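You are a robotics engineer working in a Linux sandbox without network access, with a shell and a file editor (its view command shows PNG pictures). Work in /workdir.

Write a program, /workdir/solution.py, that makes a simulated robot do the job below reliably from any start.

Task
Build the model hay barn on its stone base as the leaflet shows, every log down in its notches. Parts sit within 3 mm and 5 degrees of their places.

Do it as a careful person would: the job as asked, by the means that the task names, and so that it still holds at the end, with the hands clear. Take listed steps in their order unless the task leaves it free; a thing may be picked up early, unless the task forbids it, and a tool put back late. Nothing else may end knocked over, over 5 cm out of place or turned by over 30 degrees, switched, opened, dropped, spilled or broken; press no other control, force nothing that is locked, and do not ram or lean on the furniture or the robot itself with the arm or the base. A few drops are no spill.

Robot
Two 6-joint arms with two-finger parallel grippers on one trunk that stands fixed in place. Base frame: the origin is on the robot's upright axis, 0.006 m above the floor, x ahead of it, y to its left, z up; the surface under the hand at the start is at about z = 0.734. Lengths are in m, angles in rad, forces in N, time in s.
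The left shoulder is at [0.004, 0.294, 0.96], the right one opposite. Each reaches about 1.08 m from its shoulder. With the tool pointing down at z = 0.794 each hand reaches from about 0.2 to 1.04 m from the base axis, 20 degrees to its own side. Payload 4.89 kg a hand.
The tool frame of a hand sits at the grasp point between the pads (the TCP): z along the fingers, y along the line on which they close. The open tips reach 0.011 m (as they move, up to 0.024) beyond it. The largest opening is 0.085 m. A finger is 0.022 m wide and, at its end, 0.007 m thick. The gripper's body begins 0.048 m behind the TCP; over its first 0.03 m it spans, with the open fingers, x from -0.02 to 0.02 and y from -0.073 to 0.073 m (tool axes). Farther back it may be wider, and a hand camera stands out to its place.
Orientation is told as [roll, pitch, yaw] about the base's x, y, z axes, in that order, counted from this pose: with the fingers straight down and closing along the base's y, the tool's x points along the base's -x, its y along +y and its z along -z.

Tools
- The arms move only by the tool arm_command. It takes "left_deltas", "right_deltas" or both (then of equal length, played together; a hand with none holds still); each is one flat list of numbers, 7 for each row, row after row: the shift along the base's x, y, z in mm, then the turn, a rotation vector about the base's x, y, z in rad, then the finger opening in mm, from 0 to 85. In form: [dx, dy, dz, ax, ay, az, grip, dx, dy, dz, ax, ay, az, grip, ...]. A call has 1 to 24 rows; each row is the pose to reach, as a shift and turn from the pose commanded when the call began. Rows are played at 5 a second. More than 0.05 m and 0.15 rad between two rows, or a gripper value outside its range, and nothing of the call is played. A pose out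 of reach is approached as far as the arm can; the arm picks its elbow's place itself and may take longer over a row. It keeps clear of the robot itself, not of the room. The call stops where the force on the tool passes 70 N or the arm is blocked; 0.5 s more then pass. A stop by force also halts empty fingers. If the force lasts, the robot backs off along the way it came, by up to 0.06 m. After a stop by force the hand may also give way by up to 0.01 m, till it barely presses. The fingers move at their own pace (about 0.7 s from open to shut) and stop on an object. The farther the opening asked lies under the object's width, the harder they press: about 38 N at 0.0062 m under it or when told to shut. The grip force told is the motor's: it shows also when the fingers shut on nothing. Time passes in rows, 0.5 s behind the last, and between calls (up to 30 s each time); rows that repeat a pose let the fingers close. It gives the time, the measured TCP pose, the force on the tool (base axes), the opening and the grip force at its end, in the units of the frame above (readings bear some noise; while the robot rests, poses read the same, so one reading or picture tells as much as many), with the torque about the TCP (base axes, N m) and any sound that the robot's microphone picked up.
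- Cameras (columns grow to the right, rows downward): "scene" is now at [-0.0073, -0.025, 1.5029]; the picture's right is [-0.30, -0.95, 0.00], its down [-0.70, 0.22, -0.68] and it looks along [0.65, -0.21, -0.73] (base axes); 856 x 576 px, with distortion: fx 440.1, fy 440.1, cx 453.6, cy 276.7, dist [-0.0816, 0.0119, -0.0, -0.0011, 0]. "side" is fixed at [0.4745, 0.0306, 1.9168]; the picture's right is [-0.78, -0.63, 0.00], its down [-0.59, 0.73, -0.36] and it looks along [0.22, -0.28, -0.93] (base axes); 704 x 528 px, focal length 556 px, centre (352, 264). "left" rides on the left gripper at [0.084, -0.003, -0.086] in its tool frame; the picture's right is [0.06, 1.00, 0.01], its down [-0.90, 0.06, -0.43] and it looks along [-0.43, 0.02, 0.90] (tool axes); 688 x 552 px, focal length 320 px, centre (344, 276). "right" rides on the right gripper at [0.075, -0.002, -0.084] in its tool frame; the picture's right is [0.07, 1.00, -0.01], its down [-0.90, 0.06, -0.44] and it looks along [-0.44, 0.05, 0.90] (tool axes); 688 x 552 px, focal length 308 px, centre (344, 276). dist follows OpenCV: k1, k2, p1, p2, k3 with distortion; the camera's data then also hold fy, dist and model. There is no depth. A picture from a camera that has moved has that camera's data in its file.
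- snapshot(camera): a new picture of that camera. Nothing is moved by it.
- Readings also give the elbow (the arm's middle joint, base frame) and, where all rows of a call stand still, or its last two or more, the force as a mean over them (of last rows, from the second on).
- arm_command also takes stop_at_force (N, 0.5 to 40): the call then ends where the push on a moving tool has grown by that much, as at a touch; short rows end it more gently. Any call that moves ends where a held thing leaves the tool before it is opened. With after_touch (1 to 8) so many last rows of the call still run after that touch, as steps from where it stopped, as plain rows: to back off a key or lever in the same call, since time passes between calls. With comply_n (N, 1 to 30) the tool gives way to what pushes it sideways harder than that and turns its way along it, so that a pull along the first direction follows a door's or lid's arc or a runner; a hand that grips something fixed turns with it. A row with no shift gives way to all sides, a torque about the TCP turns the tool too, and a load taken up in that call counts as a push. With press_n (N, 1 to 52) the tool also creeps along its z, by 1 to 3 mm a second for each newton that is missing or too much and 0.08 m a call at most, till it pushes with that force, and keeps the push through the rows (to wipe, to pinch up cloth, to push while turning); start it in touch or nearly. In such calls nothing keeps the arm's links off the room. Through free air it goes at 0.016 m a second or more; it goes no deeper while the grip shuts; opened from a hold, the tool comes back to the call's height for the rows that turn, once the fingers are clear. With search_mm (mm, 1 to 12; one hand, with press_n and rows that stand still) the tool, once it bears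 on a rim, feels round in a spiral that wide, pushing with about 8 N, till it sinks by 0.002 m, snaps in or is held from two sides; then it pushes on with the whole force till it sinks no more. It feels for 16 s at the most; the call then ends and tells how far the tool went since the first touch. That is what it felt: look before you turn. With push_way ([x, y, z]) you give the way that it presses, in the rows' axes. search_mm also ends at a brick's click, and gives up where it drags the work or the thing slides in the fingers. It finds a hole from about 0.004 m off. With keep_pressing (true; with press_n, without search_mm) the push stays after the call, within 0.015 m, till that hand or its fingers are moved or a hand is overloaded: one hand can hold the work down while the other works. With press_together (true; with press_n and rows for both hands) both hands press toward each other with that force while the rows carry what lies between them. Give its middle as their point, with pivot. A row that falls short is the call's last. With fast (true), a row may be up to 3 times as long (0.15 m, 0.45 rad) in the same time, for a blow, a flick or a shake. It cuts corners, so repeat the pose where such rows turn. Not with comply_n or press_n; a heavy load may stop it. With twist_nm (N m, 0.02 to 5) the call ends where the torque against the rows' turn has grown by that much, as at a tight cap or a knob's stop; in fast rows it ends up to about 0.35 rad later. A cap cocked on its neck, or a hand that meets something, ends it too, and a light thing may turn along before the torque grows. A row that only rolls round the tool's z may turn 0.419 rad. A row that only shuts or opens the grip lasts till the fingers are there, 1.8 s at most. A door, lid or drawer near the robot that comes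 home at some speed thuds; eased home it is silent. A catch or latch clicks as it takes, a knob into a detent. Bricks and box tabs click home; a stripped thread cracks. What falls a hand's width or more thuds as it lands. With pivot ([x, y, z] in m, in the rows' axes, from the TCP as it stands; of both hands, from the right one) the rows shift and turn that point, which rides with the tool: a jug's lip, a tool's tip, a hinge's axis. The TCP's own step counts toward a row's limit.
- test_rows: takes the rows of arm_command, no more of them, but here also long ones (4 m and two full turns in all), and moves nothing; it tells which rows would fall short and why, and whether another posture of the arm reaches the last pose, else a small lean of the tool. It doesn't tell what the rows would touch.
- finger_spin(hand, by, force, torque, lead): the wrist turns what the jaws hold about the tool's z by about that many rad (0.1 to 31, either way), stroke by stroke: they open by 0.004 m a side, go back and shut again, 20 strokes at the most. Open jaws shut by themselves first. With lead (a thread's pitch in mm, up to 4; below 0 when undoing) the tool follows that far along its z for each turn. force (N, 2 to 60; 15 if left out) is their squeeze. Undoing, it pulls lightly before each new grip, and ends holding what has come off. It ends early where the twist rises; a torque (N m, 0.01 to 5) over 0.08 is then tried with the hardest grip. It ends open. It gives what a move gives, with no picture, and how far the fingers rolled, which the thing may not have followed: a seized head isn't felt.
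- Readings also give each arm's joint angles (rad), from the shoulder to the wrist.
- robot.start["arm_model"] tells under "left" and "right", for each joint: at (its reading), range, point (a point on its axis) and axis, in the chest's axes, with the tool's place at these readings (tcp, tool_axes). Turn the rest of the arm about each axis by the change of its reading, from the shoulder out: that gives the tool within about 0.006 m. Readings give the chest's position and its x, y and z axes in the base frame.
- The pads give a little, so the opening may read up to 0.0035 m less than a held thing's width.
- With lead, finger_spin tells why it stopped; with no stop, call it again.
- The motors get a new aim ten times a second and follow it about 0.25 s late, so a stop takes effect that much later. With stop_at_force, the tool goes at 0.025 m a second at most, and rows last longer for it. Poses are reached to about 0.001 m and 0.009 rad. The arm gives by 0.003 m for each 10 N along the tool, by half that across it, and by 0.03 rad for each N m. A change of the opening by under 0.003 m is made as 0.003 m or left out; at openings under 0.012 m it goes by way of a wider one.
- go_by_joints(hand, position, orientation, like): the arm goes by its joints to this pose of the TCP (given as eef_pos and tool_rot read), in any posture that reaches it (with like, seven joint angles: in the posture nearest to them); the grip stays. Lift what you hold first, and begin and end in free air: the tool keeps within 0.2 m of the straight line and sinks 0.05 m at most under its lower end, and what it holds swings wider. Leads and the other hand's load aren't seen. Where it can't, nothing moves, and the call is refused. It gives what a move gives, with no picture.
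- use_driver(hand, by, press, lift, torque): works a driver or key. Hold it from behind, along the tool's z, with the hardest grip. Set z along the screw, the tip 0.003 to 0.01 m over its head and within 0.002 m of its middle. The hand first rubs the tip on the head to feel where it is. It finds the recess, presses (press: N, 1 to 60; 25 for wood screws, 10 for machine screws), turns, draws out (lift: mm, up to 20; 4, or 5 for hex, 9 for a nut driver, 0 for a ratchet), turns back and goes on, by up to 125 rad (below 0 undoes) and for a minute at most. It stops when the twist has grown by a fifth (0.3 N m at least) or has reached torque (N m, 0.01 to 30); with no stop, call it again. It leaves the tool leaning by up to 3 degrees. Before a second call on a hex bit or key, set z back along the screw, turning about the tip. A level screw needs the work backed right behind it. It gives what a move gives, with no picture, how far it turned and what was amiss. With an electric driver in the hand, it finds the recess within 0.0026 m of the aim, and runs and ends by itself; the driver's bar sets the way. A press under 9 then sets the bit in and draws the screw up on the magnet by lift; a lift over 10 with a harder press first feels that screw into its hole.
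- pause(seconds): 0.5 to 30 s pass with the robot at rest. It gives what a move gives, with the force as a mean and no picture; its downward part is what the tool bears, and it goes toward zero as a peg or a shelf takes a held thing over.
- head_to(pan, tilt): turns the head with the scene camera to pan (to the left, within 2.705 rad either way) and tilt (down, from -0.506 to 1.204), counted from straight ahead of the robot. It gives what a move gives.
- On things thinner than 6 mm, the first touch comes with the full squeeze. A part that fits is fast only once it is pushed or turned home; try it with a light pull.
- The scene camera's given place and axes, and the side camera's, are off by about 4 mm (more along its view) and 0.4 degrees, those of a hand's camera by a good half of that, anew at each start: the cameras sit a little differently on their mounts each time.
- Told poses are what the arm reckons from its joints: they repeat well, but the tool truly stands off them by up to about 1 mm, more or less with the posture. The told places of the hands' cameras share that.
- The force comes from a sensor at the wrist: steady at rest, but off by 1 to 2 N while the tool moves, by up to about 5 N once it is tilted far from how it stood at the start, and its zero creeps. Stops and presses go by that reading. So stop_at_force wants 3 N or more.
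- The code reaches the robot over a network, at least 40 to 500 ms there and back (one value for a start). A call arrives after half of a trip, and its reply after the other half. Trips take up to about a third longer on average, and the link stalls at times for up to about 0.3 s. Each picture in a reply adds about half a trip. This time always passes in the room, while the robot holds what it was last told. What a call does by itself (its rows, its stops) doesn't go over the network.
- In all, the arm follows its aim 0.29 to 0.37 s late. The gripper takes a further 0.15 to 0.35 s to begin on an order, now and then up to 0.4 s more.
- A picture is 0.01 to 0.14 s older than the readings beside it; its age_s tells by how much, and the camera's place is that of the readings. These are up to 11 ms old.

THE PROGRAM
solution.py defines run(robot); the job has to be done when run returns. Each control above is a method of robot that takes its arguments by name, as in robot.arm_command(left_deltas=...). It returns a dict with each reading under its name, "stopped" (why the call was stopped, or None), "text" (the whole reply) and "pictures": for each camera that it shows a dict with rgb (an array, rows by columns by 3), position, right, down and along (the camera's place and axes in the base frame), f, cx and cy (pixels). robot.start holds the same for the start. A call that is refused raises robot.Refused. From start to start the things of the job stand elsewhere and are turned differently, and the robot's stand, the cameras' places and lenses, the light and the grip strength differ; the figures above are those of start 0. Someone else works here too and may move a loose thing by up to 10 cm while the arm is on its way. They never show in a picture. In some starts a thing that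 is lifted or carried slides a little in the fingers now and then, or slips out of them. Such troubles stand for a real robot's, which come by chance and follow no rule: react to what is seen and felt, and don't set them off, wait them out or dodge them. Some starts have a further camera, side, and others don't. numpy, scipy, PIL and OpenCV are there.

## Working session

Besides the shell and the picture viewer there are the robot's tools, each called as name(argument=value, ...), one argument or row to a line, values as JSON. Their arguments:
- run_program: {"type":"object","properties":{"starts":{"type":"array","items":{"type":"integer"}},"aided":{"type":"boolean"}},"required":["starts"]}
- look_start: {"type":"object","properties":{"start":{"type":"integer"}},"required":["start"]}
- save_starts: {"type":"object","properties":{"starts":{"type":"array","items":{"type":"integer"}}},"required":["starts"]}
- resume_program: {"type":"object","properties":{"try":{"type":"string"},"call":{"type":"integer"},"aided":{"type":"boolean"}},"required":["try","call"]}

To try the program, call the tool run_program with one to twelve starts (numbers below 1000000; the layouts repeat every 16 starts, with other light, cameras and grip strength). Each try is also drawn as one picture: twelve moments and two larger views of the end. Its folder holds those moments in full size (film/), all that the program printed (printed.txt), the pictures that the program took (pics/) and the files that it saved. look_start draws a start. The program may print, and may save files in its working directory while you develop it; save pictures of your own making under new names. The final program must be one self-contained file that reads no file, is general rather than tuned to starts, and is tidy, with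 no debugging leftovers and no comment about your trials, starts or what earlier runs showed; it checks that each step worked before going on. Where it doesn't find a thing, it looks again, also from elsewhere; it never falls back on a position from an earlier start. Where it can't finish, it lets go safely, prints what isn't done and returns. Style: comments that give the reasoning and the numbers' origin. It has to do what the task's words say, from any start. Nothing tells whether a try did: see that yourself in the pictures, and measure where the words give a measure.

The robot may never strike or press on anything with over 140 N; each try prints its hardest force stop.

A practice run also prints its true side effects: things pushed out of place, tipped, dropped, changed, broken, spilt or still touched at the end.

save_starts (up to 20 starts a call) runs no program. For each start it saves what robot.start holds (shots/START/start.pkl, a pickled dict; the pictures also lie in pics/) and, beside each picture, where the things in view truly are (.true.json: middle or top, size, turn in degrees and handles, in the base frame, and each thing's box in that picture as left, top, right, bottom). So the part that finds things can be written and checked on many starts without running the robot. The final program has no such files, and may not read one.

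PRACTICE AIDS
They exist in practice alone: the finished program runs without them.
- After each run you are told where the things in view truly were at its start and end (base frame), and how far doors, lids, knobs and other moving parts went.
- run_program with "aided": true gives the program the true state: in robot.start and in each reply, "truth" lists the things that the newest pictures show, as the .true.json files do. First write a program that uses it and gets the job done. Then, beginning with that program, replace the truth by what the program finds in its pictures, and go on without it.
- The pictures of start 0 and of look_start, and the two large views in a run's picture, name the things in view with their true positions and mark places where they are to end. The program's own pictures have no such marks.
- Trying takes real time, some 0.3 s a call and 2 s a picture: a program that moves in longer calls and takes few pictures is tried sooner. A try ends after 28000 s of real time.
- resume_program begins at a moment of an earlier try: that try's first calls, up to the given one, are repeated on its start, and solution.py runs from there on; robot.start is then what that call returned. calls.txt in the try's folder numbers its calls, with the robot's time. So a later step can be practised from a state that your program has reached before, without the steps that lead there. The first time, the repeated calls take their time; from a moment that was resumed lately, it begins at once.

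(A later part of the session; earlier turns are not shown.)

```bash
cd /workdir && cat src/60_job.py
```

```text
# --------------------------------------------------------------------------
# The job
# --------------------------------------------------------------------------

TOUCH = 4.0       # N: just over the noise of a moving wrist sensor, and too little to shift the base
LOOKOUT = 260.0   # from this height a hand's camera has a part and its surroundings in view
WELL_IN = 2.7     # this near to its seat a part is past the notches' bevels, and drops home when let go
PATIENCE = 120    # steps of work; the barn takes 17 to 25 when nothing goes wrong


class Setback(Exception):
    """A step didn't work out.  With `place`, things there have to be looked at anew."""

    def __init__(self, message, place=None):
        super().__init__(message)
        self.place = place


class Builder:
    def __init__(self, robot):
        self.robot = robot
        self.arms = [Arm(robot, "left"), Arm(robot, "right")]
        self.table = self.planner = None
        self.grasps = {}         # how each arm last took hold of a part
        self.doubts = []         # places that have to be looked at anew
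        self.tries = Counter()   # how often each seat has been tried
        self.unfound = None      # the parts that the last search of the table didn't turn up
        self.dead_ends = 0

    # ---- moving about

    def go(self, arm, goal, opening=None):
        opening = arm.opening if opening is None else opening
        way = self.planner.way(arm, goal, opening)
        arrived = way and arm.follow(way, opening)
        self.check_load(arm)
        if not arrived:
            raise Setback(f"the {arm.side} arm didn't get through")

    def travel(self, arm, goal, opening=None):
        self.park(self.planner.other(arm))
        self.go(arm, goal, opening)

    def park(self, arm):
        if norm(arm.aim - arm.rest) > 20:
            self.go(arm, arm.rest)

    def check_load(self, arm):
        if arm.load and arm.width < BOARD_TOP / 2:
            (shape, held), arm.load = arm.load, None
            LOG_("drop at", desc(arm.tool), "barn", desc(inv(self.table.barn) @ arm.tool))
            raise Setback(f"a {shape.name} slipped out", apply(arm.tool @ held, shape.middle))

    # ---- finding things

    def head_picture(self, pan):
        self.robot.head_to(pan=pan, tilt=0.8)
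        return self.robot.snapshot(camera="scene")["pictures"]["scene"]

    def survey(self):
        """Find the table and the base."""
        for arm in self.arms:
            calibrated = arm.calibrate_on_fingers()
            arm.move(arm.rest)
            if not (calibrated or arm.calibrate_on_fingers()):
                print(f"the {arm.side} camera doesn't make out its fingers; going by its told place")
        for pan in (-0.2, 0.1, -0.5):
            picture = self.head_picture(pan)
            self.table = Table(picture)
            self.planner = Planner(self.table, self.arms)
            if self.find_barn():
                self.table.align(picture)
                self.table.observe(self.table.head_view(picture))
                self.measure_base()
                return
            for arm in self.arms:
                self.park(arm)
        raise Setback("the stone base is nowhere to be seen")

    def measure_base(self):
        """Each hand measures the base from several sides.  The arms are off their told poses by about
        a millimetre, each in its own way; from here on they go by the mean of what they have seen."""
        table, seen = self.table, {}
        for arm in self.arms:
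            matches = []
            for height, roll in ((200, -2), (200, 0), (200, 2), (120, 1.5), (120, 0), (120, -1.5)):
                T = arm.viewpoint(table.barn[:3, 3], height, 0) @ turned(Z, roll)
                if self.planner.is_clear(arm, T, 85, self.planner.obstacles(), 20):
                    self.travel(arm, T, 85)
                    view = arm.look(table)
                    T = best_of(view, table.built, table.barn, grid((6, 1), (6, 1), (4, 2)))
                    T, support = fit([view], table.built, T, (2, 2, 2, 0.01, 0.01, 0.01), reach=(4, 3, 2))
                    matches += [view.match(BASE, T, 2)] if support > 0.65 else []
            if matches:
                seen[arm] = arm.calibrate_on_base(matches, table.barn)
        if seen:
            table.barn = level(np.mean(list(seen.values()), 0))
            table.top[2, 3] = table.barn[2, 3]
        for arm, T in seen.items():
            arm.correct((table.barn - T)[:3, 3])

    def look_at(self, point):
        arm, T = self.planner.lookout(point, LOOKOUT)
        self.travel(arm, T, opening=85)
        return arm, arm.look(self.table)

    def find_barn(self):
        """Measure from above where the barn stands.  Returns whether it was found."""
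        table = self.table
        view = self.look_at(table.barn[:3, 3])[1]
        near = grid((27, 3), (27, 3), (20, 5), FIXED, FIXED, (4 * DEG, 2 * DEG))
        # Someone may have moved it by up to 10 cm.
        for moves in ([near], [grid((112, 4), (112, 4), FIXED, FIXED, FIXED, (30 * DEG, 3 * DEG)), near]):
            T = table.barn
            for batch in moves:
                T = best_of(view, table.built, T, batch)
            T, support = fit([view], table.built, T, (3, 3, 5, 0.002, 0.002, 0.03), reach=(5, 3, 2))
            LOG_("base", desc(T), round(support, 2))
            # Many of the walls' edges lie in deep shade, so a barn never shows as well as its bare base.
            if support > (0.55 if table.built[1:] else 0.68):
                # Anything less is the lean of the walls, or is better measured by see_barn.
                if seat_error(BASE, T, table.barn) > 4:
                    table.barn = level(T)
                return True
        return False

    def take_stock(self):
        """See every part from near, and look all over the table for any that are still missing."""
        table, seen_from = self.table, []
        cells = table.cells
        spots = [cells[int(i * len(cells)), int(j * cells.shape[1])]
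                 for j in (0.87, 0.62, 0.38, 0.13) for i in (0.75, 0.47, 0.18)]
        while True:
            coarse = [part.middle for part in table.loose if part.grain > 1.6]
            to_see = [place for place in coarse if all(norm((place - p)[:2]) > 40 for p in seen_from)]
            if to_see:
                # From left to right, so that each arm comes out only once.
                first = max(to_see, key=lambda place: place[1])
                place = np.mean([place for place in to_see if norm(place - first) < 250], 0)
                place = first if any(norm(place - p) < 40 for p in seen_from) else place
            elif table.missing() and spots:
                place = spots.pop(0)
            else:
                return
            seen_from.append(place)
            puzzling = table.observe(self.look_at(place)[1])
            LOG_("stock", place, len(coarse), len(table.loose), puzzling)
            for odd in puzzling:
                if table.missing() and not to_see and norm((odd - place)[:2]) < 220:
                    self.study(odd)

    def study(self, place):
        """Find out how things lie round a place, however they may have fallen."""
        arm, view = self.look_at(place)
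        views, middle = [view], arm.aim
        for shift in (X, Y, -X, -Y):
            self.go(arm, arm.drawn_in(middle @ pose(45 * shift)))
            views.append(arm.look(self.table))
        self.table.sort_out(views, place)
        LOG_("studied", place, len(self.table.loose), len(self.table.built), [s.name for s in self.table.missing()])

    def see_part(self, view, part):
        """Measure a loose part from near.  Returns whether the picture bears it out."""
        others, found = self.table.standing() + self.table.lying(part), []
        askew = self.table.is_askew(part)
        spread = (3, 3, 1.5, 0.05, 0.02, 0.03) if askew else (3, 3, 0.5, 0.003, 0.003, 0.03)
        moves = grid((30, 1), (4, 1)) if askew else grid((36, 1), (14, 1), FIXED, FIXED, FIXED, (3 * DEG, DEG))
        frame = along(part.middle, part.T[:3, 0])
        attitude = inv(frame) @ part.T @ pose(part.shape.middle)
        # From afar, a log's length or the side that it lies on may have been mistaken.
        for shape, roll in itertools.product(LOGS, (0, np.pi / 2)) if part.shape in LOGS else [(part.shape, 0)]:
            pieces = [(shape, attitude @ turned(X, roll) @ pose(-shape.middle))]
            T, support = fit([view], pieces, best_of(view, pieces, frame, moves, others), spread, others, reach=(4, 3, 2))
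            found.append((support, shape, T @ pieces[0][1]))
        support, shape, T = likeliest(view, found, others)
        LOG_(" pick", askew, shape is part.shape, desc(inv(part.T) @ T), [round(entry[0], 2) for entry in found])
        if support > 0.62:
            part.shape, part.T, part.grain = shape, Part(shape, T).T, 0.0
        return support > 0.62

    def see_load(self, arm):
        """Measure how the part sits in the fingers, where it may have slid or swung.  Returns the picture."""
        (shape, held), others = arm.load, self.table.standing()
        view = arm.look(self.table)
        pads = pose(Z * (tip_reach(arm.width) - 8))
        pieces = [(shape, inv(pads) @ held)]
        slid = grid((12, 1), FIXED, (14, 2), FIXED, (12 * DEG, 2 * DEG))
        crooked = grid(FIXED, FIXED, (14, 2), (28 * DEG, 4 * DEG), (36 * DEG, 3 * DEG))
        lengthwise = np.array([pose(shift * held[:3, 0]) for shift in range(-100, 101)])
        for moves, roll in (([slid], 0.01), ([crooked, lengthwise, crooked, slid], 0.05)):
            T = view.tool @ pads
            for batch in moves:
                T = best_of(view, pieces, T, batch, others)
            T, support = fit([view], pieces, T, (2, 0.5, 2, roll, 0.04, 0.01), others)
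            LOG_("  held", desc(inv(held) @ inv(view.tool) @ T @ pieces[0][1]), round(support, 2), round(arm.width, 1))
            if support > 0.65:
                arm.load = shape, inv(view.tool) @ T @ pieces[0][1]
                return view
        arm.grip(0)
        self.check_load(arm)
        raise Setback(f"the {shape.name} can't be made out in the fingers")

    def see_barn(self, view, others):
        """Measure the base, and the timbers that bear the next part.  The walls may lean a little, since
        the notches have play, so what is returned is the barn's pose as these timbers tell it."""
        table = self.table
        standing, bearers = table.standing(), table.bearers()
        T = best_of(view, table.built, table.barn, grid((4, 1), (4, 1), FIXED, FIXED, FIXED, (DEG, DEG)), others)
        top, support = fit([view], table.built[bearers], T, (2, 2, 0.25, 0.001, 0.001, 0.02),
                           standing[:bearers.start] + standing[bearers.stop:] + others)
        base, base_support = fit([view], table.built[:1], table.barn, (0.5, 0.5, 0.05, 1e-4, 1e-4, 0.003),
                                 standing[1:] + others, reach=(5, 3, 2))
        in_sight = len(view.edges(BASE, base, standing[1:] + others)[0]) > 80
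        LOG_("  base", desc(inv(table.barn) @ base)[[0, 1, 2, 5]], round(base_support, 2), in_sight, "lean", desc(inv(table.barn) @ top)[[0, 1, 2, 5]], round(support, 2))
        if support < 0.5:
            raise Setback("the barn doesn't look as it should", table.barn[:3, 3])
        if in_sight and base_support > 0.6:
            # The base may creep a little as it is built on.  The mean damps the error of one picture.
            table.barn = level((table.barn + raised(base, table.height - base[2, 3])) / 2)
        return top

    # ---- taking a part

    def close_on(self, arm, goal, grasp, shape):
        """Go the last bit to the goal and shut the fingers, or else come back."""
        start = arm.aim
        if arm.move(goal, step=5, stop_at_force=TOUCH + 1):
            arm.grip(0)
            LOG_("  gripped", arm.reply["clock"], round(arm.width, 1), arm.force)
            # The pads give by up to 3.5 mm.
            if arm.width > BOARD_TOP / 2 and abs(arm.width - grasp.width) < 5:
                self.grasps[arm] = grasp
                return
            arm.grip(max(grasp.opening, min(arm.width + 6, 85)))
        arm.move(start, step=10)
        self.planner.failed.append(goal)
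        raise Setback(f"the fingers didn't get hold of the {shape.name}", goal[:3, 3])

    def approach(self, arm, part, goal, opening):
        """Hover over the goal and measure the part from there, since it may have been moved."""
        table, hover = self.table, backed_off(goal, HOVER)
        # Wide open, the fingers hide less of the part.
        wide = self.planner.is_clear(arm, hover, 70, self.planner.obstacles(part), 4)
        self.travel(arm, hover, max(opening, 70) if wide else opening)
        view = arm.look(table)
        if not self.see_part(view, part):
            table.loose.remove(part)
            table.observe(view)
            self.planner.failed.append(goal)
            moved = not table.missing() and not any(part.overlaps(other) for other in table.loose)
            table.loose = [other for other in table.loose if not part.overlaps(other)]
            raise Setback(f"the {part.shape.name} doesn't lie as it did", None if moved else part.middle)
        table.observe(view)

    def slide(self, move):
        arm, part, expected = move.arm, move.part, move.part.middle
        self.approach(arm, part, move.tool, 0)
        goal = pose(part.middle - expected) @ move.tool
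        arm.move(raised(goal, HOVER / 2), opening=0)
        self.lower(arm, raised(goal, -2), -Z)
        LOG_("  touch", desc(inv(goal) @ arm.tool), (arm.tool - goal)[:3, 3], arm.force)
        if abs((arm.tool - goal)[2, 3]) < 5:
            # The arm gives by 0.3 mm for each newton, so this presses with about 4 N more.
            goal = raised(arm.tool, -1.2)
            arm.play([goal] + arm.line(goal, pose(move.shift) @ goal, 5), stop_at_force=15)
            LOG_("  slid", (arm.tool - goal)[:3, 3], arm.force)
            part.T = pose((arm.tool - goal)[:3, 3] * (1, 1, 0)) @ part.T
        self.planner.failed.append(move.tool)
        arm.move(arm.drawn_in(raised(arm.aim, HOVER)), step=10)
        self.table.loose = [other for other in self.table.loose if other is not part]
        self.doubts.append(part.middle)

    def pick(self, move):
        arm, grasp, table, shape = move.arm, move.grasp, self.table, move.part.shape
        planned = move.start @ grasp.tool
        self.approach(arm, move.part, planned, grasp.opening)
        goal = min(alike(shape, move.part.T), key=lambda T: norm(turn_between(T, move.start))) @ grasp.tool
        if not (move.part.shape is shape and norm(turn_between(goal, planned)) < 10 * DEG and arm.reaches(goal, -4)
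                and self.planner.is_clear(arm, goal, grasp.opening, self.planner.obstacles(move.part), 0.5)):
            raise Setback(f"the {shape.name} needs another grasp")
        arm.move(backed_off(goal, HOVER - 8), opening=grasp.opening)
        self.close_on(arm, goal, grasp, shape)
        table.loose = [part for part in table.loose if part is not move.part]
        arm.load = shape, inv(grasp.tool)
        arm.move(arm.drawn_in(raised(goal, HOVER)), step=15)
        self.check_load(arm)
        self.see_load(arm)

    def hand_over(self, giver):
        """Pass a part that was taken by its side or back to the other hand.  Returns that arm."""
        taker, shape, opening = self.planner.other(giver), giver.load[0], self.grasps[giver].opening
        plan = self.planner.meeting(giver, giver.load, opening)
        if plan is None:
            raise Setback(f"the {shape.name} can't be passed on as it is held")
        grasp, taking, T = plan
        LOG_(" hand over", grasp.params, desc(T))
        self.travel(giver, T @ inv(giver.load[1]))
        self.go(taker, T @ taking @ pose(-Z * HOVER), grasp.opening)
        self.see_load(giver)
        goal = giver.tool @ giver.load[1] @ taking
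        if too_close(hand_shape(opening), giver.tool, hand_shape(grasp.opening), goal, 2):
            raise Setback(f"the {shape.name} has slid too far to be passed on")
        taker.move(goal @ pose(-Z * 35), step=10)
        self.close_on(taker, goal, grasp, shape)
        giver.grip(opening)
        giver.load, taker.load = None, (shape, inv(taking))
        giver.move(giver.aim @ pose(-Z * HOVER), step=10)
        self.park(giver)
        self.see_load(taker)
        return taker

    # ---- putting it down

    def lower(self, arm, goal, way):
        """Come down along `way` till the part bears, slowly over the last bit."""
        near, beyond = pose(-14 * way) @ goal, pose(2.5 * way) @ goal
        arm.play(arm.line(arm.aim, near, 4) + arm.line(near, beyond, 1.5), stop_at_force=TOUCH)
        self.check_load(arm)

    def let_go(self, arm, distance):
        arm.grip(self.grasps[arm].opening)
        arm.load = None
        arm.settle()
        arm.move(arm.drawn_in(backed_off(arm.aim, distance)), step=10)

    def set_down(self, arm):
        shape, held = arm.load
        spot = self.planner.free_spot(arm, self.grasps[arm].face)
        if spot is None:
            raise Setback(f"there is no room to set the {shape.name} down")
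        self.travel(arm, raised(spot @ inv(held), HOVER))
        try:
            self.see_load(arm)
        except Setback:
            # The table is then found by touch alone.
            if not arm.load:
                raise
        self.lower(arm, spot @ inv(arm.load[1]), -Z)
        LOG_("  put", desc(spot), desc(inv(spot) @ arm.tool @ arm.load[1]), arm.force)
        self.let_go(arm, HOVER)
        part = Part(shape, spot)
        if not self.see_part(arm.look(self.table), part):
            raise Setback(f"the {shape.name} didn't stay as it was set down", part.middle)
        self.table.loose.append(part)

    def lower_anywhere(self, arm):
        """The last resort: feel the way straight down, so that the part doesn't fall when it is let go."""
        self.lower(arm, arm.drawn_in(raised(arm.aim, self.table.height + LOG - arm.aim[2, 3])), -Z)
        self.let_go(arm, HOVER)

    def seat(self, move):
        arm, table, shape = move.arm, self.table, move.part.shape
        inner, top, down = inv(table.barn) @ move.end, table.barn, -(table.barn @ move.seat)[:3, 2]

        def tool_at(height, aside=0 * X):
            return pose(-height * down) @ top @ inner @ pose(aside) @ inv(arm.load[1])

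        def too_high():
            return off_place(shape, arm.tool @ arm.load[1], top @ inner)[2]

        self.travel(arm, arm.drawn_in(tool_at(OVER_SEAT)))
        # A notch takes a part from 1 mm off.  If that isn't enough, the aim is moved by as much.
        for aside in (0 * X, Y, -Y, X, -X):
            view = self.see_load(arm)
            top = self.see_barn(view, [(shape, view.tool @ arm.load[1])])
            if not (arm.reaches(tool_at(0), -8) and self.planner.is_clear(
                    arm, tool_at(0), move.grasp.opening, self.planner.obstacles(), 0)):
                raise Setback(f"the {shape.name} has slid too far in the fingers")
            self.lower(arm, tool_at(0, aside), down)
            LOG_("  down", desc(inv(top @ inner) @ arm.tool @ arm.load[1]), arm.force)
            if too_high() > WELL_IN:
                # It may only have slid down in the fingers on the way.
                self.see_load(arm)
            if WELL_IN < too_high() < 2 * NOTCH_DEPTH and shape is not PANEL:
                # Caught on a notch's bevel: pushed gently and free to give way, it slides in.
                arm.play([arm.aim] * 8, press_n=8, comply_n=1, push_way=down.tolist())
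                arm.settle()
                self.check_load(arm)
                LOG_("  push", desc(inv(top @ inner) @ arm.tool @ arm.load[1]), arm.force)
            if too_high() <= WELL_IN:
                break
            arm.move(tool_at(OVER_SEAT, aside), step=10)
        else:
            raise Setback(f"the {shape.name} doesn't go down", table.barn[:3, 3])
        # Moved to its very place while still in hand, the part sets the walls under it upright.
        now, place = arm.tool @ arm.load[1], table.barn @ move.seat
        shift = -apply(inv(place), now[:3, 3]) * (1, 1, 0)
        if norm(shift) > 0.5 and off_place(shape, now, place)[2] < NOTCH_DEPTH:
            arm.play([pose(place[:3, :3] @ shift.clip(-2, 2)) @ arm.aim] * 2)
            LOG_("  shift", shift, apply(inv(place), (arm.tool @ arm.load[1])[:3, 3]), arm.force)
        self.let_go(arm, OVER_SEAT)
        self.tries[id(move.seat)] += 1
        self.check_seat(arm.look(table), shape, move.seat)

    def check_seat(self, view, shape, seat):
        """Count a part as built if the picture shows it in its seat, else as loose."""
        table = self.table
        top = self.see_barn(view, [(shape, table.barn @ seat)])
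        T = best_of(view, [(shape, SAME)], top @ seat, grid((8, 1), (2, 1)), table.standing())
        T, support = fit([view], [(shape, SAME)], T, (2, 2, 3, 0.02, 0.04, 0.02), table.standing(), reach=(6, 3, 2))
        error = seat_error(shape, T, table.barn @ seat)
        LOG_("  done", desc(inv(table.barn @ seat) @ T), round(support, 2), round(error, 1))
        if support < 0.62:
            raise Setback(f"the {shape.name} isn't in its seat", table.barn[:3, 3])
        # Laying it a third time wouldn't better a part that is just within the task's measure.
        if error > (IN_PLACE if self.tries[id(seat)] < 2 else 3):
            table.loose.append(Part(shape, T))
            raise Setback(f"the {shape.name} is {error:.1f} mm off its place")
        table.built.append((shape, seat))

    # ---- the whole barn

    def work(self):
        """Do the most pressing thing.  Returns whether there is more to do."""
        table = self.table
        loaded = [arm for arm in self.arms if arm.load]
        if loaded:
            self.set_down(loaded[0])
        elif self.doubts:
            place = self.doubts.pop()
            if norm(place - table.barn[:3, 3]) < 5:
                self.find_barn()
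            self.study(place)
        elif table.next_step() is None:
            # With the hands off it, the barn must still stand as it was built.
            if self.find_barn():
                return False
            self.dead_ends += 1
            self.study(table.barn[:3, 3])
        elif self.unfound is None or table.missing() - self.unfound:
            self.take_stock()
            if table.missing():
                self.study(table.barn[:3, 3])
            self.unfound = table.missing()
        elif move := self.planner.next_move():
            self.carry_out(move)
        else:
            # Before giving up, everything that matters is looked at and tried afresh.
            self.dead_ends += 1
            self.planner.failed.clear()
            self.unfound = None
            suspect = [table.next_step()[0], *(table.counts() - KIT)]
            for part in table.loose[:]:
                if part.shape in suspect:
                    table.loose.remove(part)
                    self.doubts.append(part.middle)
        return self.dead_ends < 3

    def carry_out(self, move):
        if isinstance(move, Slide):
            LOG_("slide", move.part.shape.name, move.arm.side, desc(move.tool), move.shift)
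            self.slide(move)
            return
        LOG_(move.part.shape.name, move.arm.side, move.grasp.params, move.start[:2, 3].round(), "seat" if move.seat is not None else "table", move.arm.reply["clock"])
        self.pick(move)
        if move.seat is not None:
            self.seat(move)
        else:
            self.set_down(self.hand_over(move.arm) if move.grasp.face else move.arm)

    def build(self):
        for _ in range(PATIENCE):
            try:
                if not self.work():
                    return
            except Setback as setback:
                print(setback)
                self.doubts += [] if setback.place is None else [setback.place]

    def finish(self):
        """Put down what is still in hand, bring the hands clear, and tell what isn't done."""
        for arm in sorted(self.arms, key=lambda arm: not arm.load):
            for step in [self.set_down, self.lower_anywhere]:
                with suppress(Setback, self.robot.Refused):
                    if arm.load:
                        step(arm)
            try:
                self.park(arm)
            except Setback:
                arm.move(arm.drawn_in(backed_off(arm.aim, 2 * HOVER)), step=10)
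        undone = KIT - Counter(shape for shape, _ in self.table.built)
        if undone:
            print("Not on the barn:", ", ".join(f"{count} x {shape.name}" for shape, count in undone.items()))
        else:
            print("The barn is built.")


def run(robot):
    builder = Builder(robot)
    try:
        builder.survey()
        builder.build()
    except (Setback, robot.Refused) as trouble:
        print("Giving up:", trouble)
    builder.finish()
```

```bash
cd /workdir && cat src/30_arm.py src/40_table.py
```

```text
# --------------------------------------------------------------------------
# One arm: its reach, its moves and its camera
# --------------------------------------------------------------------------

# Link lengths as robot.start["arm_model"] tells them.
WRIST_OFFSET, WRIST_LINK, HAND_LENGTH = 134.0, 100.0, 242.0
MAX_STRETCH = 806.0   # shoulder to forearm's end; 817 would be the singular, straight elbow
MAX_ROLL = 2.85       # the last joint ends at 3.05


class Arm:
    def __init__(self, robot, side):
        self.robot, self.side = robot, side
        self.sign = 1 if side == "left" else -1
        start = robot.start
        self.shoulder = 1000 * np.add(start["chest position"], start["arm_model"][side]["point"][0])
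        self.offset = np.zeros(3)   # where the tool truly is, from its told place
        self.read(start)
        self.aim, self.opening = self.tool, min(self.width, 85.0)
        self.mount = self.told_mount = inv(self.tool) @ camera_pose(self.snapshot())
        self.colours = None
        # Here the hand is out of the other's way and leaves the head a view of the table.
        self.rest = self.tool_pose((400, 380 if side == "left" else -560, 1080))
        self.load = None   # (shape, its pose in the tool frame)

    def read(self, reply):
        self.tool = pose(np.asarray(reply[self.side + "_eef_pos"]) * 1000 + self.offset)
        turn = Rotation.from_euler("xyz", reply[self.side + "_tool_rot"])
        self.tool[:3, :3] = turn.as_matrix() @ np.diag([-1.0, 1.0, -1.0])
        self.width = 1000 * reply[self.side + "_grip_width"]
        self.force = np.asarray(reply.get(self.side + "_mean force", reply[self.side + "_contact_force"]))

    def wrist(self, place, pointing):
        """For a TCP place and tool axis: the forearm's end, the corner of the
        wrist, and the direction from that corner to the tool's axis."""
        centre = place - HAND_LENGTH * pointing
        dx, dy, _ = centre - self.shoulder
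        heading = np.arctan2(dy, dx) + self.sign * np.arcsin(min(WRIST_OFFSET / np.hypot(dx, dy), 1))
        left = np.array([-np.sin(heading), np.cos(heading), 0])
        outward = unit(np.cross(pointing, left))
        corner = centre - WRIST_LINK * outward
        return corner + self.sign * WRIST_OFFSET * left, corner, outward

    def strain(self, T):
        """How far a tool pose stretches the arm, and the last joint's angle
        there, which is 0 with the camera on the shoulder's side."""
        forearm, _, outward = self.wrist(T[:3, 3], T[:3, 2])
        return norm(forearm - self.shoulder), np.arctan2(outward @ T[:3, 1], -outward @ T[:3, 0])

    def reaches(self, T, spare=0.0):
        stretch, roll = self.strain(T)
        return stretch < MAX_STRETCH - spare and abs(roll) < MAX_ROLL

    def tool_pose(self, place, pointing=-Z, roll=0.0):
        T = pose(place)
        x = -self.wrist(T[:3, 3], pointing)[2]
        T[:3, :3] = np.column_stack([x, np.cross(pointing, x), pointing])
        return T @ turned(Z, roll)

    def drawn_in(self, T):
        """T, or a pose nearer to the shoulder if T is out of reach."""
        inward = unit((self.shoulder - T[:3, 3]) * (1, 1, 0))
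        while self.strain(T)[0] > MAX_STRETCH:
            T = self.tool_pose(T[:3, 3] + 5 * inward, T[:3, 2], self.strain(T)[1])
        return T

    def viewpoint(self, point, height, back):
        """A tool pose `height` over a point and `back` toward the shoulder, which has
        the point in the part of the picture that the fingers leave free."""
        T = self.tool_pose(point + Z * height + back * unit((self.shoulder - point) * (1, 1, 0)))
        for _ in range(8):
            T = self.drawn_in(T)
            # That part lies round a ray that leans from the tool's z a little toward the fingers.
            ray = unit(point - (T @ self.mount)[:3, 3])
            T = self.tool_pose(T[:3, 3], unit(T[:3, 2] + 0.5 * (ray - unit(T[:3, 2] - 0.27 * T[:3, 0]))))
        return self.drawn_in(T)

    def line(self, A, B, step=40.0):
        """Tool poses from A to B.  The last joint's angle is blended as such,
        so that the hand turns the way round which that joint can go."""
        roll_a, roll_b = self.strain(A)[1], self.strain(B)[1]
        n = max(1, int(np.ceil(norm(B[:3, 3] - A[:3, 3]) / step)))
        while True:
            poses = []
            for t in np.arange(1, n + 1) / n:
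                mix = (1 - t) * A + t * B
                poses.append(self.tool_pose(mix[:3, 3], unit(mix[:3, 2]), (1 - t) * roll_a + t * roll_b))
            turn = max(norm(turn_between(a, b)) for a, b in zip([A] + poses, poses))
            if turn < 0.14:   # a row may turn by 0.15
                return poses
            n = int(n * turn / 0.14) + 1

    def play(self, poses, opening=None, **options):
        """Go through the poses, one to a row.  Returns whether the arm got to the end."""
        self.opening = self.opening if opening is None else opening
        for first in range(0, len(poses), 24):
            chunk = poses[first:first + 24]
            rows = [[*(T[:3, 3] - self.aim[:3, 3]), *turn_between(self.aim, T), self.opening] for T in chunk]
            reply = self.robot.arm_command(**{self.side + "_deltas": np.ravel(rows).tolist()}, **options)
            self.reply = reply
            self.read(reply)
            self.aim = chunk[-1]
            if reply["stopped"]:
                self.aim = min(chunk, key=lambda T: norm(T - self.tool))
                self.settle()
                return False
        return True

    def settle(self):
        """Rows count from the pose last commanded, which the robot changes by itself at a stop
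        or in a press.  With no load on the arm, that pose lies this near to the measured one."""
        shift = (self.aim - self.tool)[:3, 3].clip(-0.6, 0.6)
        self.aim = pose(turn=turn_between(self.tool, self.aim).clip(-0.005, 0.005)) @ self.tool
        self.aim[:3, 3] = self.tool[:3, 3] + shift

    def follow(self, poses, opening=None, **options):
        """Like play, for a move that ends in free air; the repeated row lets the arm, which lags, come to rest."""
        arrived = self.play([*poses, poses[-1]], opening, **options)
        LOG_("      gap", desc(inv(self.aim) @ self.tool)) if arrived else 0
        self.settle()
        return arrived and norm(self.tool - poses[-1]) < 12

    def move(self, T, step=40.0, opening=None, **options):
        return self.follow(self.line(self.aim, T, step), opening, **options)

    def grip(self, opening):
        self.play([self.aim] * 3, opening)

    def snapshot(self):
        return self.robot.snapshot(camera=self.side)["pictures"][self.side]

    def look(self, table):
        picture = self.snapshot()
        self.tool = pose(self.offset) @ camera_pose(picture) @ inv(self.told_mount)
        where = dict(picture=picture, camera=self.tool @ self.mount, tool=self.tool, opening=self.width)
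        self.colours = self.colours or View(**where).colours(table.cells)
        return View(colours=self.colours, **where)

    def calibrate_on_fingers(self):
        """The camera sits some mm off its told place.  The open fingers are a target
        whose place is known exactly: where they seem to be gives that error."""
        picture = self.snapshot()
        view, pads = View(picture, self.told_mount), [(pad_edges(self.width), SAME)]
        seen = best_of(view, pads, SAME, grid((8, 1), (8, 1), (8, 1)))
        seen, support = fit([view], pads, seen, (3, 3, 3, 0.003, 0.003, 0.003), reach=(3, 2, 2))
        if support > 0.8:
            self.mount = inv(seen) @ self.told_mount
        return support > 0.8

    def calibrate_on_base(self, matches, base):
        """The fingers are too near to tell a turn of the camera from a shift.  Pictures of the base
        from two heights, with the hand rolled between them, agree only if both are right.
        Returns the base's pose as this arm then sees it."""
        def error(x):
            return pose((*x[6:8], 0), (*x[8:], 0))

        def misses(x):
            T, back = nudged(base, x), inv(error(x))
            return np.concatenate([m.misses(m.view.tool @ back @ inv(m.view.tool) @ T) for m in matches])

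        x, spread = np.zeros(10), (3, 3, 3, 1e-5, 1e-5, 0.01, 0.5, 0.5, 0.005, 0.005)
        for cutoff in (30, 4, 1.6):
            x = solve(misses, np.concatenate([m.weight for m in matches]), spread, cutoff, x)
        LOG_("calibrated", self.side, len(matches), x[:3], x[6:8], (x[8:] / DEG * 10), np.median(abs(misses(x))).round(2))
        self.mount = error(x) @ self.mount
        return nudged(base, x)

    def correct(self, shift):
        self.offset, self.aim, self.tool = self.offset + shift, pose(shift) @ self.aim, pose(shift) @ self.tool


# --------------------------------------------------------------------------
# What lies where on the table
# --------------------------------------------------------------------------

TOLD_HEIGHT = 734.0   # good for a first look only: the true height is measured on the base
CELL = 2.5            # the spacing of the grids that are laid over the table top
IN_PLACE = 2.2        # the task allows 3 mm; the rest is left for the error of measuring


def plane_grid(T, low, high):
    """Points in the x-y plane of pose T, as an array of shape rows x columns x 3."""
    x, y = np.meshgrid(*(np.arange(a, b, CELL) for a, b in zip(low, high)), indexing="ij")
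    return apply(T, np.stack([x, y, 0 * x], -1))


def profile(points, angle, half_range):
    """How many points lie at each distance along a level direction, and these distances."""
    counts, bounds = np.histogram(points[:, :2] @ (np.cos(angle), np.sin(angle)),
                                  int(2 * half_range / CELL), (-half_range, half_range))
    return gaussian_filter1d(counts.astype(float), 1.0), bounds[:-1] + CELL / 2


def strongest_bar(points):
    """A level pose along the narrow strip that holds the most of these points."""
    middle = points.mean(0)
    strips = []
    for angle in np.arange(0.5, 180, 2) * DEG:
        counts, offsets = profile(points - middle, angle + np.pi / 2, 300)
        contrast = gaussian_filter1d(counts, 2) - 0.6 * gaussian_filter1d(counts, 7)
        strips.append((contrast.max(), angle, offsets[contrast.argmax()]))
    _, angle, offset = max(strips)
    T = pose(middle, Z * angle) @ pose(Y * offset)
    local = apply(inv(T), points)
    along = np.sort(local[abs(local[:, 1]) < 8, 0])
    run = max(np.split(along, np.flatnonzero(np.diff(along) > 8) + 1), key=len)
    return T @ pose(X * (run[0] + run[-1]) / 2), (run[-1] - run[0]) / 2


def off_place(shape, T, place):
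    """How far a part at T lies from where it would at `place`: the worst of its
    corners, along each of the place's axes, and whichever way round fits best."""
    corners = shape.middle + 0.7 * (shape.corners - shape.middle)   # drawn in to about the notches
    return min((abs(apply(inv(place) @ P, corners) - corners).max(0) for P in alike(shape, T)), key=norm)


def seat_error(shape, T, place):
    lengthwise, across, height = off_place(shape, T, place)
    return max(np.hypot(lengthwise, across), height)


class Part:
    """A loose part; `grain` is the mm per pixel of the picture that placed it."""

    def __init__(self, shape, T, grain=0.0):
        self.shape, self.T, self.grain = shape, max(alike(shape, T), key=lambda P: P[2, 2]), grain

    @property
    def middle(self):
        return apply(self.T, self.shape.middle)

    def overlaps(self, other):
        spine = apply(self.T, self.shape.middle + np.outer(np.linspace(-1, 1, 15), X * self.shape.half_length))
        slack = 3 * max(self.grain, other.grain) + 3
        return (other.shape.distance(apply(inv(other.T), spine)) < slack).mean() > 0.4


class Table:
    """The table top, the leaflet, the barn as far as it is built, and the loose parts."""

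    def __init__(self, picture):
        """A first idea of it all, from a picture of the head's camera."""
        ahead = plane_grid(pose(Z * TOLD_HEIGHT), (450, -500), (950, 300))
        self.head_colours, self.head_error = View(picture, camera_pose(picture)).colours(ahead), SAME
        self.find_top(self.head_view(picture), TOLD_HEIGHT)
        self.head_colours = self.head_view(picture).colours(self.cells)
        self.barn, self.built, self.loose = self.find_base(self.head_view(picture)), [(BASE, SAME)], []

    def head_view(self, picture):
        return View(picture, self.head_error @ camera_pose(picture), self.head_colours)

    def align(self, picture):
        """Once a hand's camera has measured the base, that tells the
        table's height and how far the head's camera is off."""
        view = self.head_view(picture)
        seen = best_of(view, self.built, self.barn, grid((30, 2), (30, 2)))
        seen, _ = fit([view], self.built, seen, (3, 3, 0.1, 0.001, 0.001, 0.01))
        self.head_error = pose(self.barn[:3, 3] - seen[:3, 3])
        self.find_top(self.head_view(picture), self.barn[2, 3])

    @property
    def cells(self):
        return plane_grid(self.top, self.low, self.high)

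    @property
    def height(self):
        return self.top[2, 3]

    def on_top(self, points, inset):
        local = apply(inv(self.top), points)[..., :2]
        return ((local > self.low + inset) & (local < self.high - inset)).all(-1)

    def find_top(self, view, height):
        """The top's edges are where the count of blue cells jumps, which it
        does most sharply when counting square to them."""
        cells = plane_grid(pose(Z * height), (200, -1200), (1600, 1000))
        pixels = view.project(cells)
        blue = cells[view.shows(pixels) & (abs(sample(view.warmth, pixels)) < 0.12)]

        def jumps(angle):
            return gaussian_filter1d(profile(blue, angle, 1800)[0], 2, order=1)

        angle = max(np.arange(-30, 30, 0.5) * DEG, key=lambda a: np.ptp(jumps(a)))
        ahead, across, distances = jumps(angle), jumps(angle + np.pi / 2), profile(blue, angle, 1800)[1]
        # The leaflet's foot makes a jump too, so the far edge is the last big one.
        far = find_peaks(-ahead, height=-0.5 * ahead.min())[0][-1]
        self.top = pose(Z * height, Z * angle)
        self.low, self.high = distances[[ahead.argmax(), across.argmax()]], distances[[far, across.argmin()]]
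        self.find_leaflet(view)

    def find_leaflet(self, view):
        """The leaflet is the big white patch.  With the wall behind the table it is kept as an obstacle."""
        cells = self.cells
        pixels = view.project(cells)
        light, warmth = sample(view.light, pixels), sample(view.warmth, pixels)
        white = (light > 1.15 * np.median(light)) & (abs(warmth - GREY) < 0.2)
        patch = apply(inv(self.top), cells[largest_patch(grown(~grown(~white, 1), 3))])
        foot = patch[:, 0].min() - CELL
        near = patch[patch[:, 0] < foot + 60, 1]
        # It leans back by over 15 degrees; counting on 12 leaves some room.
        card = prism(1, (near.min(), near.max()), [(foot, 0), (foot + 64, 300), (foot + 200, 300), (foot + 200, 0)])
        wall = block((self.high[0], self.high[0] + 100), (self.low[1], self.high[1]), (0, 600))
        self.backdrop = Shape("leaflet and wall", [card, wall], spacing=10.0)

    def find_base(self, view):
        """Roughly where the base lies: its two sills are light grey bars on a dark plate."""
        cells = self.cells + Z * (SILL_TOP - 3)
        pixels = view.project(cells)
        light = np.log(sample(view.light, pixels) + 10)
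        bars = cv2.morphologyEx(light, cv2.MORPH_TOPHAT, np.ones((17, 17), np.uint8)).clip(0, 0.5)
        bars *= (abs(sample(view.warmth, pixels) - 0.37) < 0.17) & self.against_top(view, cells)
        found = []
        for angle in np.arange(0, 180, 3) * DEG:
            x, y, _ = abs(plane_grid(turned(Z, -angle), (-150, -150), (151, 151))).transpose(2, 0, 1)
            pattern = ((x < 95) & (abs(y - SIDE_WALL) < LOG / 2)) - 0.3 * ((x < 120) & (y < 85))
            score = cv2.filter2D(bars, -1, pattern, borderType=cv2.BORDER_CONSTANT)
            found.append((score.max(), angle, score.argmax()))
        _, angle, cell = max(found)
        T = self.top @ turned(Z, angle)
        T[:2, 3] = cells.reshape(-1, 3)[cell, :2]
        return T

    def against_top(self, view, points):
        """Which points are seen against the table top, not the leaflet or the wooden walls."""
        rays = points - view.eye
        back = inv(self.top)
        hidden = self.backdrop.hides(apply(back, view.eye), apply(back, points.reshape(-1, 3)))
        return (self.on_top(view.eye + rays * (self.height - view.eye[2]) / rays[..., 2:], 12)
                & ~hidden.reshape(points.shape[:-1]))

    def standing(self):
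        """The barn's pieces as (shape, pose in the base frame)."""
        return [(shape, self.barn @ inner) for shape, inner in self.built]

    def lying(self, but=None):
        return [(part.shape, part.T) for part in self.loose if part is not but]

    def next_step(self):
        """The shape that the leaflet asks for next and its free seats, or None when the barn is built."""
        for shape, seats in STEPS:
            free = [seat for seat in seats if not any(seat is taken for _, taken in self.built)]
            if free:
                return shape, free
        return None

    def bearers(self):
        """The slice of `built` that the next part goes on: the course below, or the gables and the ridge log."""
        shape = self.next_step()[0]
        end = len(self.built) - (self.built[-1][0] is shape)
        return slice(max(end - (3 if shape is PANEL else 2), 0), end)

    def counts(self):
        return Counter(shape for shape, _ in self.built + self.lying())

    def missing(self):
        return KIT - self.counts()

    def is_askew(self, part):
        """Whether a part doesn't simply stand on the table the right way up."""
        return part.T[2, 2] < np.cos(6 * DEG) or part.T[2, 3] > self.height + 4

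    def observe(self, view):
        """Bring the list of loose parts up to date with a picture.  Returns
        the places where it shows wood that is no part standing on the table."""
        fixed = self.standing()
        open_view = view.clear & ~grown(view.paint(fixed) > 0, 2)

        def grain(shape, T):
            ray = apply(T, shape.middle) - view.eye
            return (ray @ ray) / abs(ray[2]) / view.picture["f"]

        def all_in_sight(shape, T):
            # With a piece of it hidden, a long log could pass for a short one.
            spine = apply(T, shape.middle + np.outer(np.linspace(-1.12, 1.12, 15), X * shape.half_length))
            hidden = any(s.hides(apply(inv(P), view.eye), apply(inv(P), spine)).any() for s, P in fixed)
            return view.shows(view.project(spine)).all() and not hidden

        def gone(part):
            slack = int(3 * max(part.grain / grain(part.shape, part.T), 1)) + 1
            seen = open_view & (view.paint([(part.shape, part.T)]) > 0)
            bare = seen & ~grown((view.warmth > 0.25) | ~open_view, slack)
            return view.shows(view.project(part.middle)) and bare.sum() > max(0.15 * seen.sum(), 30)

        self.loose = [part for part in self.loose if not gone(part)]
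        # What was only seen coarsely, and shows better in this picture, is found anew.
        coarse = [p for p in self.loose if all_in_sight(p.shape, p.T) and p.grain > max(grain(p.shape, p.T), 1.3)]
        self.loose = [part for part in self.loose if part not in coarse]
        open_view &= ~grown(view.paint(self.lying()) > 0, 1)
        cells = self.cells + Z * 14   # about the height at which a log is widest
        pixels = view.project(cells)
        wood = view.shows(pixels) & (sample(view.warmth * open_view, pixels) > 0.56)
        wood[wood] = self.against_top(view, cells[wood])
        puzzling = []
        while (patch := largest_patch(wood)).sum() * CELL ** 2 > 700:
            seed, half_length = strongest_bar(cells[patch])
            wood &= (abs(apply(inv(seed), cells))[..., :2] > (half_length + 3, LOG / 2)).any(2)
            if half_length < SHORT.half_length / 2:
                continue
            seed[2, 3] = self.height
            shape, T, sure = identify(view, seed, open_view, fixed + self.lying())
            if sure and self.on_top(T[:3, 3], 10):
                open_view &= view.paint([(shape, T)]) == 0
                wood &= sample(1.0 * grown(~open_view, 2), pixels) < 0.5
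                part = Part(shape, T, grain(shape, T))
                if all_in_sight(shape, T) and not any(part.overlaps(p) for p in self.loose):
                    self.loose.append(part)
                    continue
            puzzling.append(seed[:3, 3])
        self.loose += [old for old in coarse if not any(old.overlaps(p) for p in self.loose)]
        return [place for place in puzzling if clearance(place[None], fixed + self.lying())[0] > LOG]

    def sort_out(self, views, place):
        """Like observe, but for parts that lie anyhow round `place`, from pictures taken side by side."""
        floor = plane_grid(pose((*place[:2], self.height)), (-230, -230), (230, 230))
        points, in_sight, wooden = wood_surface(views, floor)
        eye = views[0].eye

        def gone(shape, T):
            # Seen through: the rays that should end on it go on by more than the depth's noise.
            def hits(ends):
                return shape.hides(apply(inv(T), eye), apply(inv(T), ends[::3, ::3][in_sight[::3, ::3]])).sum()

            rays = unit(points - eye)
            return hits(points - 9 * rays * wooden[..., None]) > 0.3 * hits(points + 300 * rays) + 10

        self.loose = [part for part in self.loose if not gone(part.shape, part.T)]
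        fallen = [i for i, piece in enumerate(self.standing()) if i and gone(*piece)]
        if fallen:
            self.loose += [Part(*piece) for i, piece in enumerate(self.standing())
                           if i > fallen[0] and i not in fallen]
            del self.built[fallen[0]:]
        stray = in_sight & wooden & self.against_top(views[0], points)
        while self.missing():
            known = self.standing() + self.lying()
            stray[stray] = clearance(points[stray], known) > 7
            patch = largest_patch(stray & grown(~grown(~stray, 2), 4))
            if patch.sum() * (CELL / 2) ** 2 < 900:
                break
            warmth = np.median(sample(views[0].warmth, views[0].project(points))[patch])
            found = [entry for shape in self.missing() if abs(shape.solids[0].warmth - warmth) < 0.35
                     for entry in lay_into(views, shape, points[patch], known) if entry[0] > 0.45]
            LOG_("  stray", patch.sum(), round(warmth, 2), [(e[1].name, desc(e[2]), round(e[0], 2)) for e in [likeliest(views[0], found, known)]] if found else None)
            if found:
                self.loose.append(Part(*likeliest(views[0], found, known)[1:]))
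            else:
                stray &= ~patch
        # What was hit may have been nudged.
        for part in self.loose:
            T, support = fit(views[1:], [(part.shape, SAME)], part.T, (3, 3, 1, 0.02, 0.01, 0.03),
                             self.standing() + self.lying(part), colour_reach=(6,))
            if support > 0.6:
                part.T = T
        # What lies in a seat whose turn it is needn't be laid again.
        for part in sorted(self.loose, key=lambda part: part.T[2, 3] + 100 * (part.shape is PANEL)):
            shape, seats = self.next_step() or (None, [])
            for seat in seats:
                if part.shape is shape and seat_error(shape, part.T, self.barn @ seat) < IN_PLACE:
                    self.loose.remove(part)
                    self.built.append((shape, seat))


def clearance(points, things):
    """How far each point lies from the nearest of these (shape, pose) pairs."""
    return np.min([shape.distance(apply(inv(T), points)) for shape, T in things], axis=0)


def identify(view, seed, open_view, others):
    """Which part, standing about along `seed`, explains the picture best:
    its shape, its pose, and whether the picture really bears it out."""
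    tried = []
    for shape in KIT:
        pieces = [(shape, SAME)]
        T = best_of(view, pieces, seed, grid((36, 3), (8, 2), FIXED, FIXED, FIXED, (3 * DEG, 1.5 * DEG)), others)
        T, support = fit([view], pieces, T, (8, 4, 0.7, 0.003, 0.003, 0.05), others, colour_reach=(8, 4))
        expected = view.paint([(shape, T)])
        inside = open_view & (expected > 0)
        seen, expected = view.warmth[inside], cv2.GaussianBlur(expected, (0, 0), 1.4)[inside]
        gain = np.sum(seen - abs(seen - expected) - 1.0 * (seen < 0.15))
        # Wood where a panel has its grey board is some other part.
        gain -= np.sum(seen > expected + 0.35)
        sure = support > 0.5 and gain > 0.6 * expected.sum()
        tried.append((gain * (0.5 + support), shape, T, sure))
    return max(tried, key=lambda found: found[0])[1:]


def lay_into(views, shape, points, others):
    """Lay a part into points on its surface.  Returns for each way up that is tried: a score
    from 0 to 1 for how well it fits these points and the pictures, its shape and its pose."""
    points = points[::len(points) // 300 + 1]
    bar = strongest_bar(points)[0]
    own = abs(apply(inv(bar), points)[:, 1]) < LOG
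    girth = norm((shape.high - shape.middle)[1:]) + 4
    for _ in range(5):
        middle = points[own].mean(0)
        axis = np.linalg.svd(points[own] - middle, full_matrices=False)[2][0]
        off_axis = norm(np.cross(points - middle, axis), axis=1)
        own = off_axis <= max(girth, np.percentile(off_axis, 30))
    ends = np.percentile((points[own] - middle) @ axis, (1, 99))
    # The points lie on the side that faces the camera, so the part's middle is behind them.
    frame = along(middle + axis * ends.mean() + 9 * unit(middle - views[0].eye), axis)
    unseen, tried = 6 + 2 * round(abs(shape.half_length - np.ptp(ends) / 2) / 2), []

    def gaps(T):
        return shape.distance(apply(inv(T), points) + shape.middle)

    for roll in range(0, 180 if shape in LOGS else 360, 30):
        # Things come to rest on a face far more often than on an edge.
        on_face = roll % 90 == 0
        free, T = 0.01 if on_face else 0.2, frame @ turned(X, roll * DEG)
        for cutoff in (12, 6):
            T = nudged(T, solve(lambda x: gaps(nudged(T, x)), 0.05 * own, (4, 8, 8, free, 0.1, 0.1), cutoff))
        spine = along(T[:3, 3], T[:3, 0])
        pieces = [(shape, inv(spine) @ T @ pose(-shape.middle))]
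        moves = grid((unseen, 2), (4, 2), (4, 2), FIXED, FIXED, (8 * DEG * on_face, 2 * DEG))
        spine = best_of(views[0], pieces, spine, moves, others)
        spine, support = fit(views[1:], pieces, spine, (4, 4, 4, free, 0.05, 0.05), others, (6,), (4, 3, 2))
        T = spine @ pieces[0][1]
        on_surface = np.mean(abs(gaps(T @ pose(shape.middle))) < 5)
        tried.append((support * min(on_surface + 0.25, 1) * (1 if on_face else 0.88), shape, T))
    return tried
```

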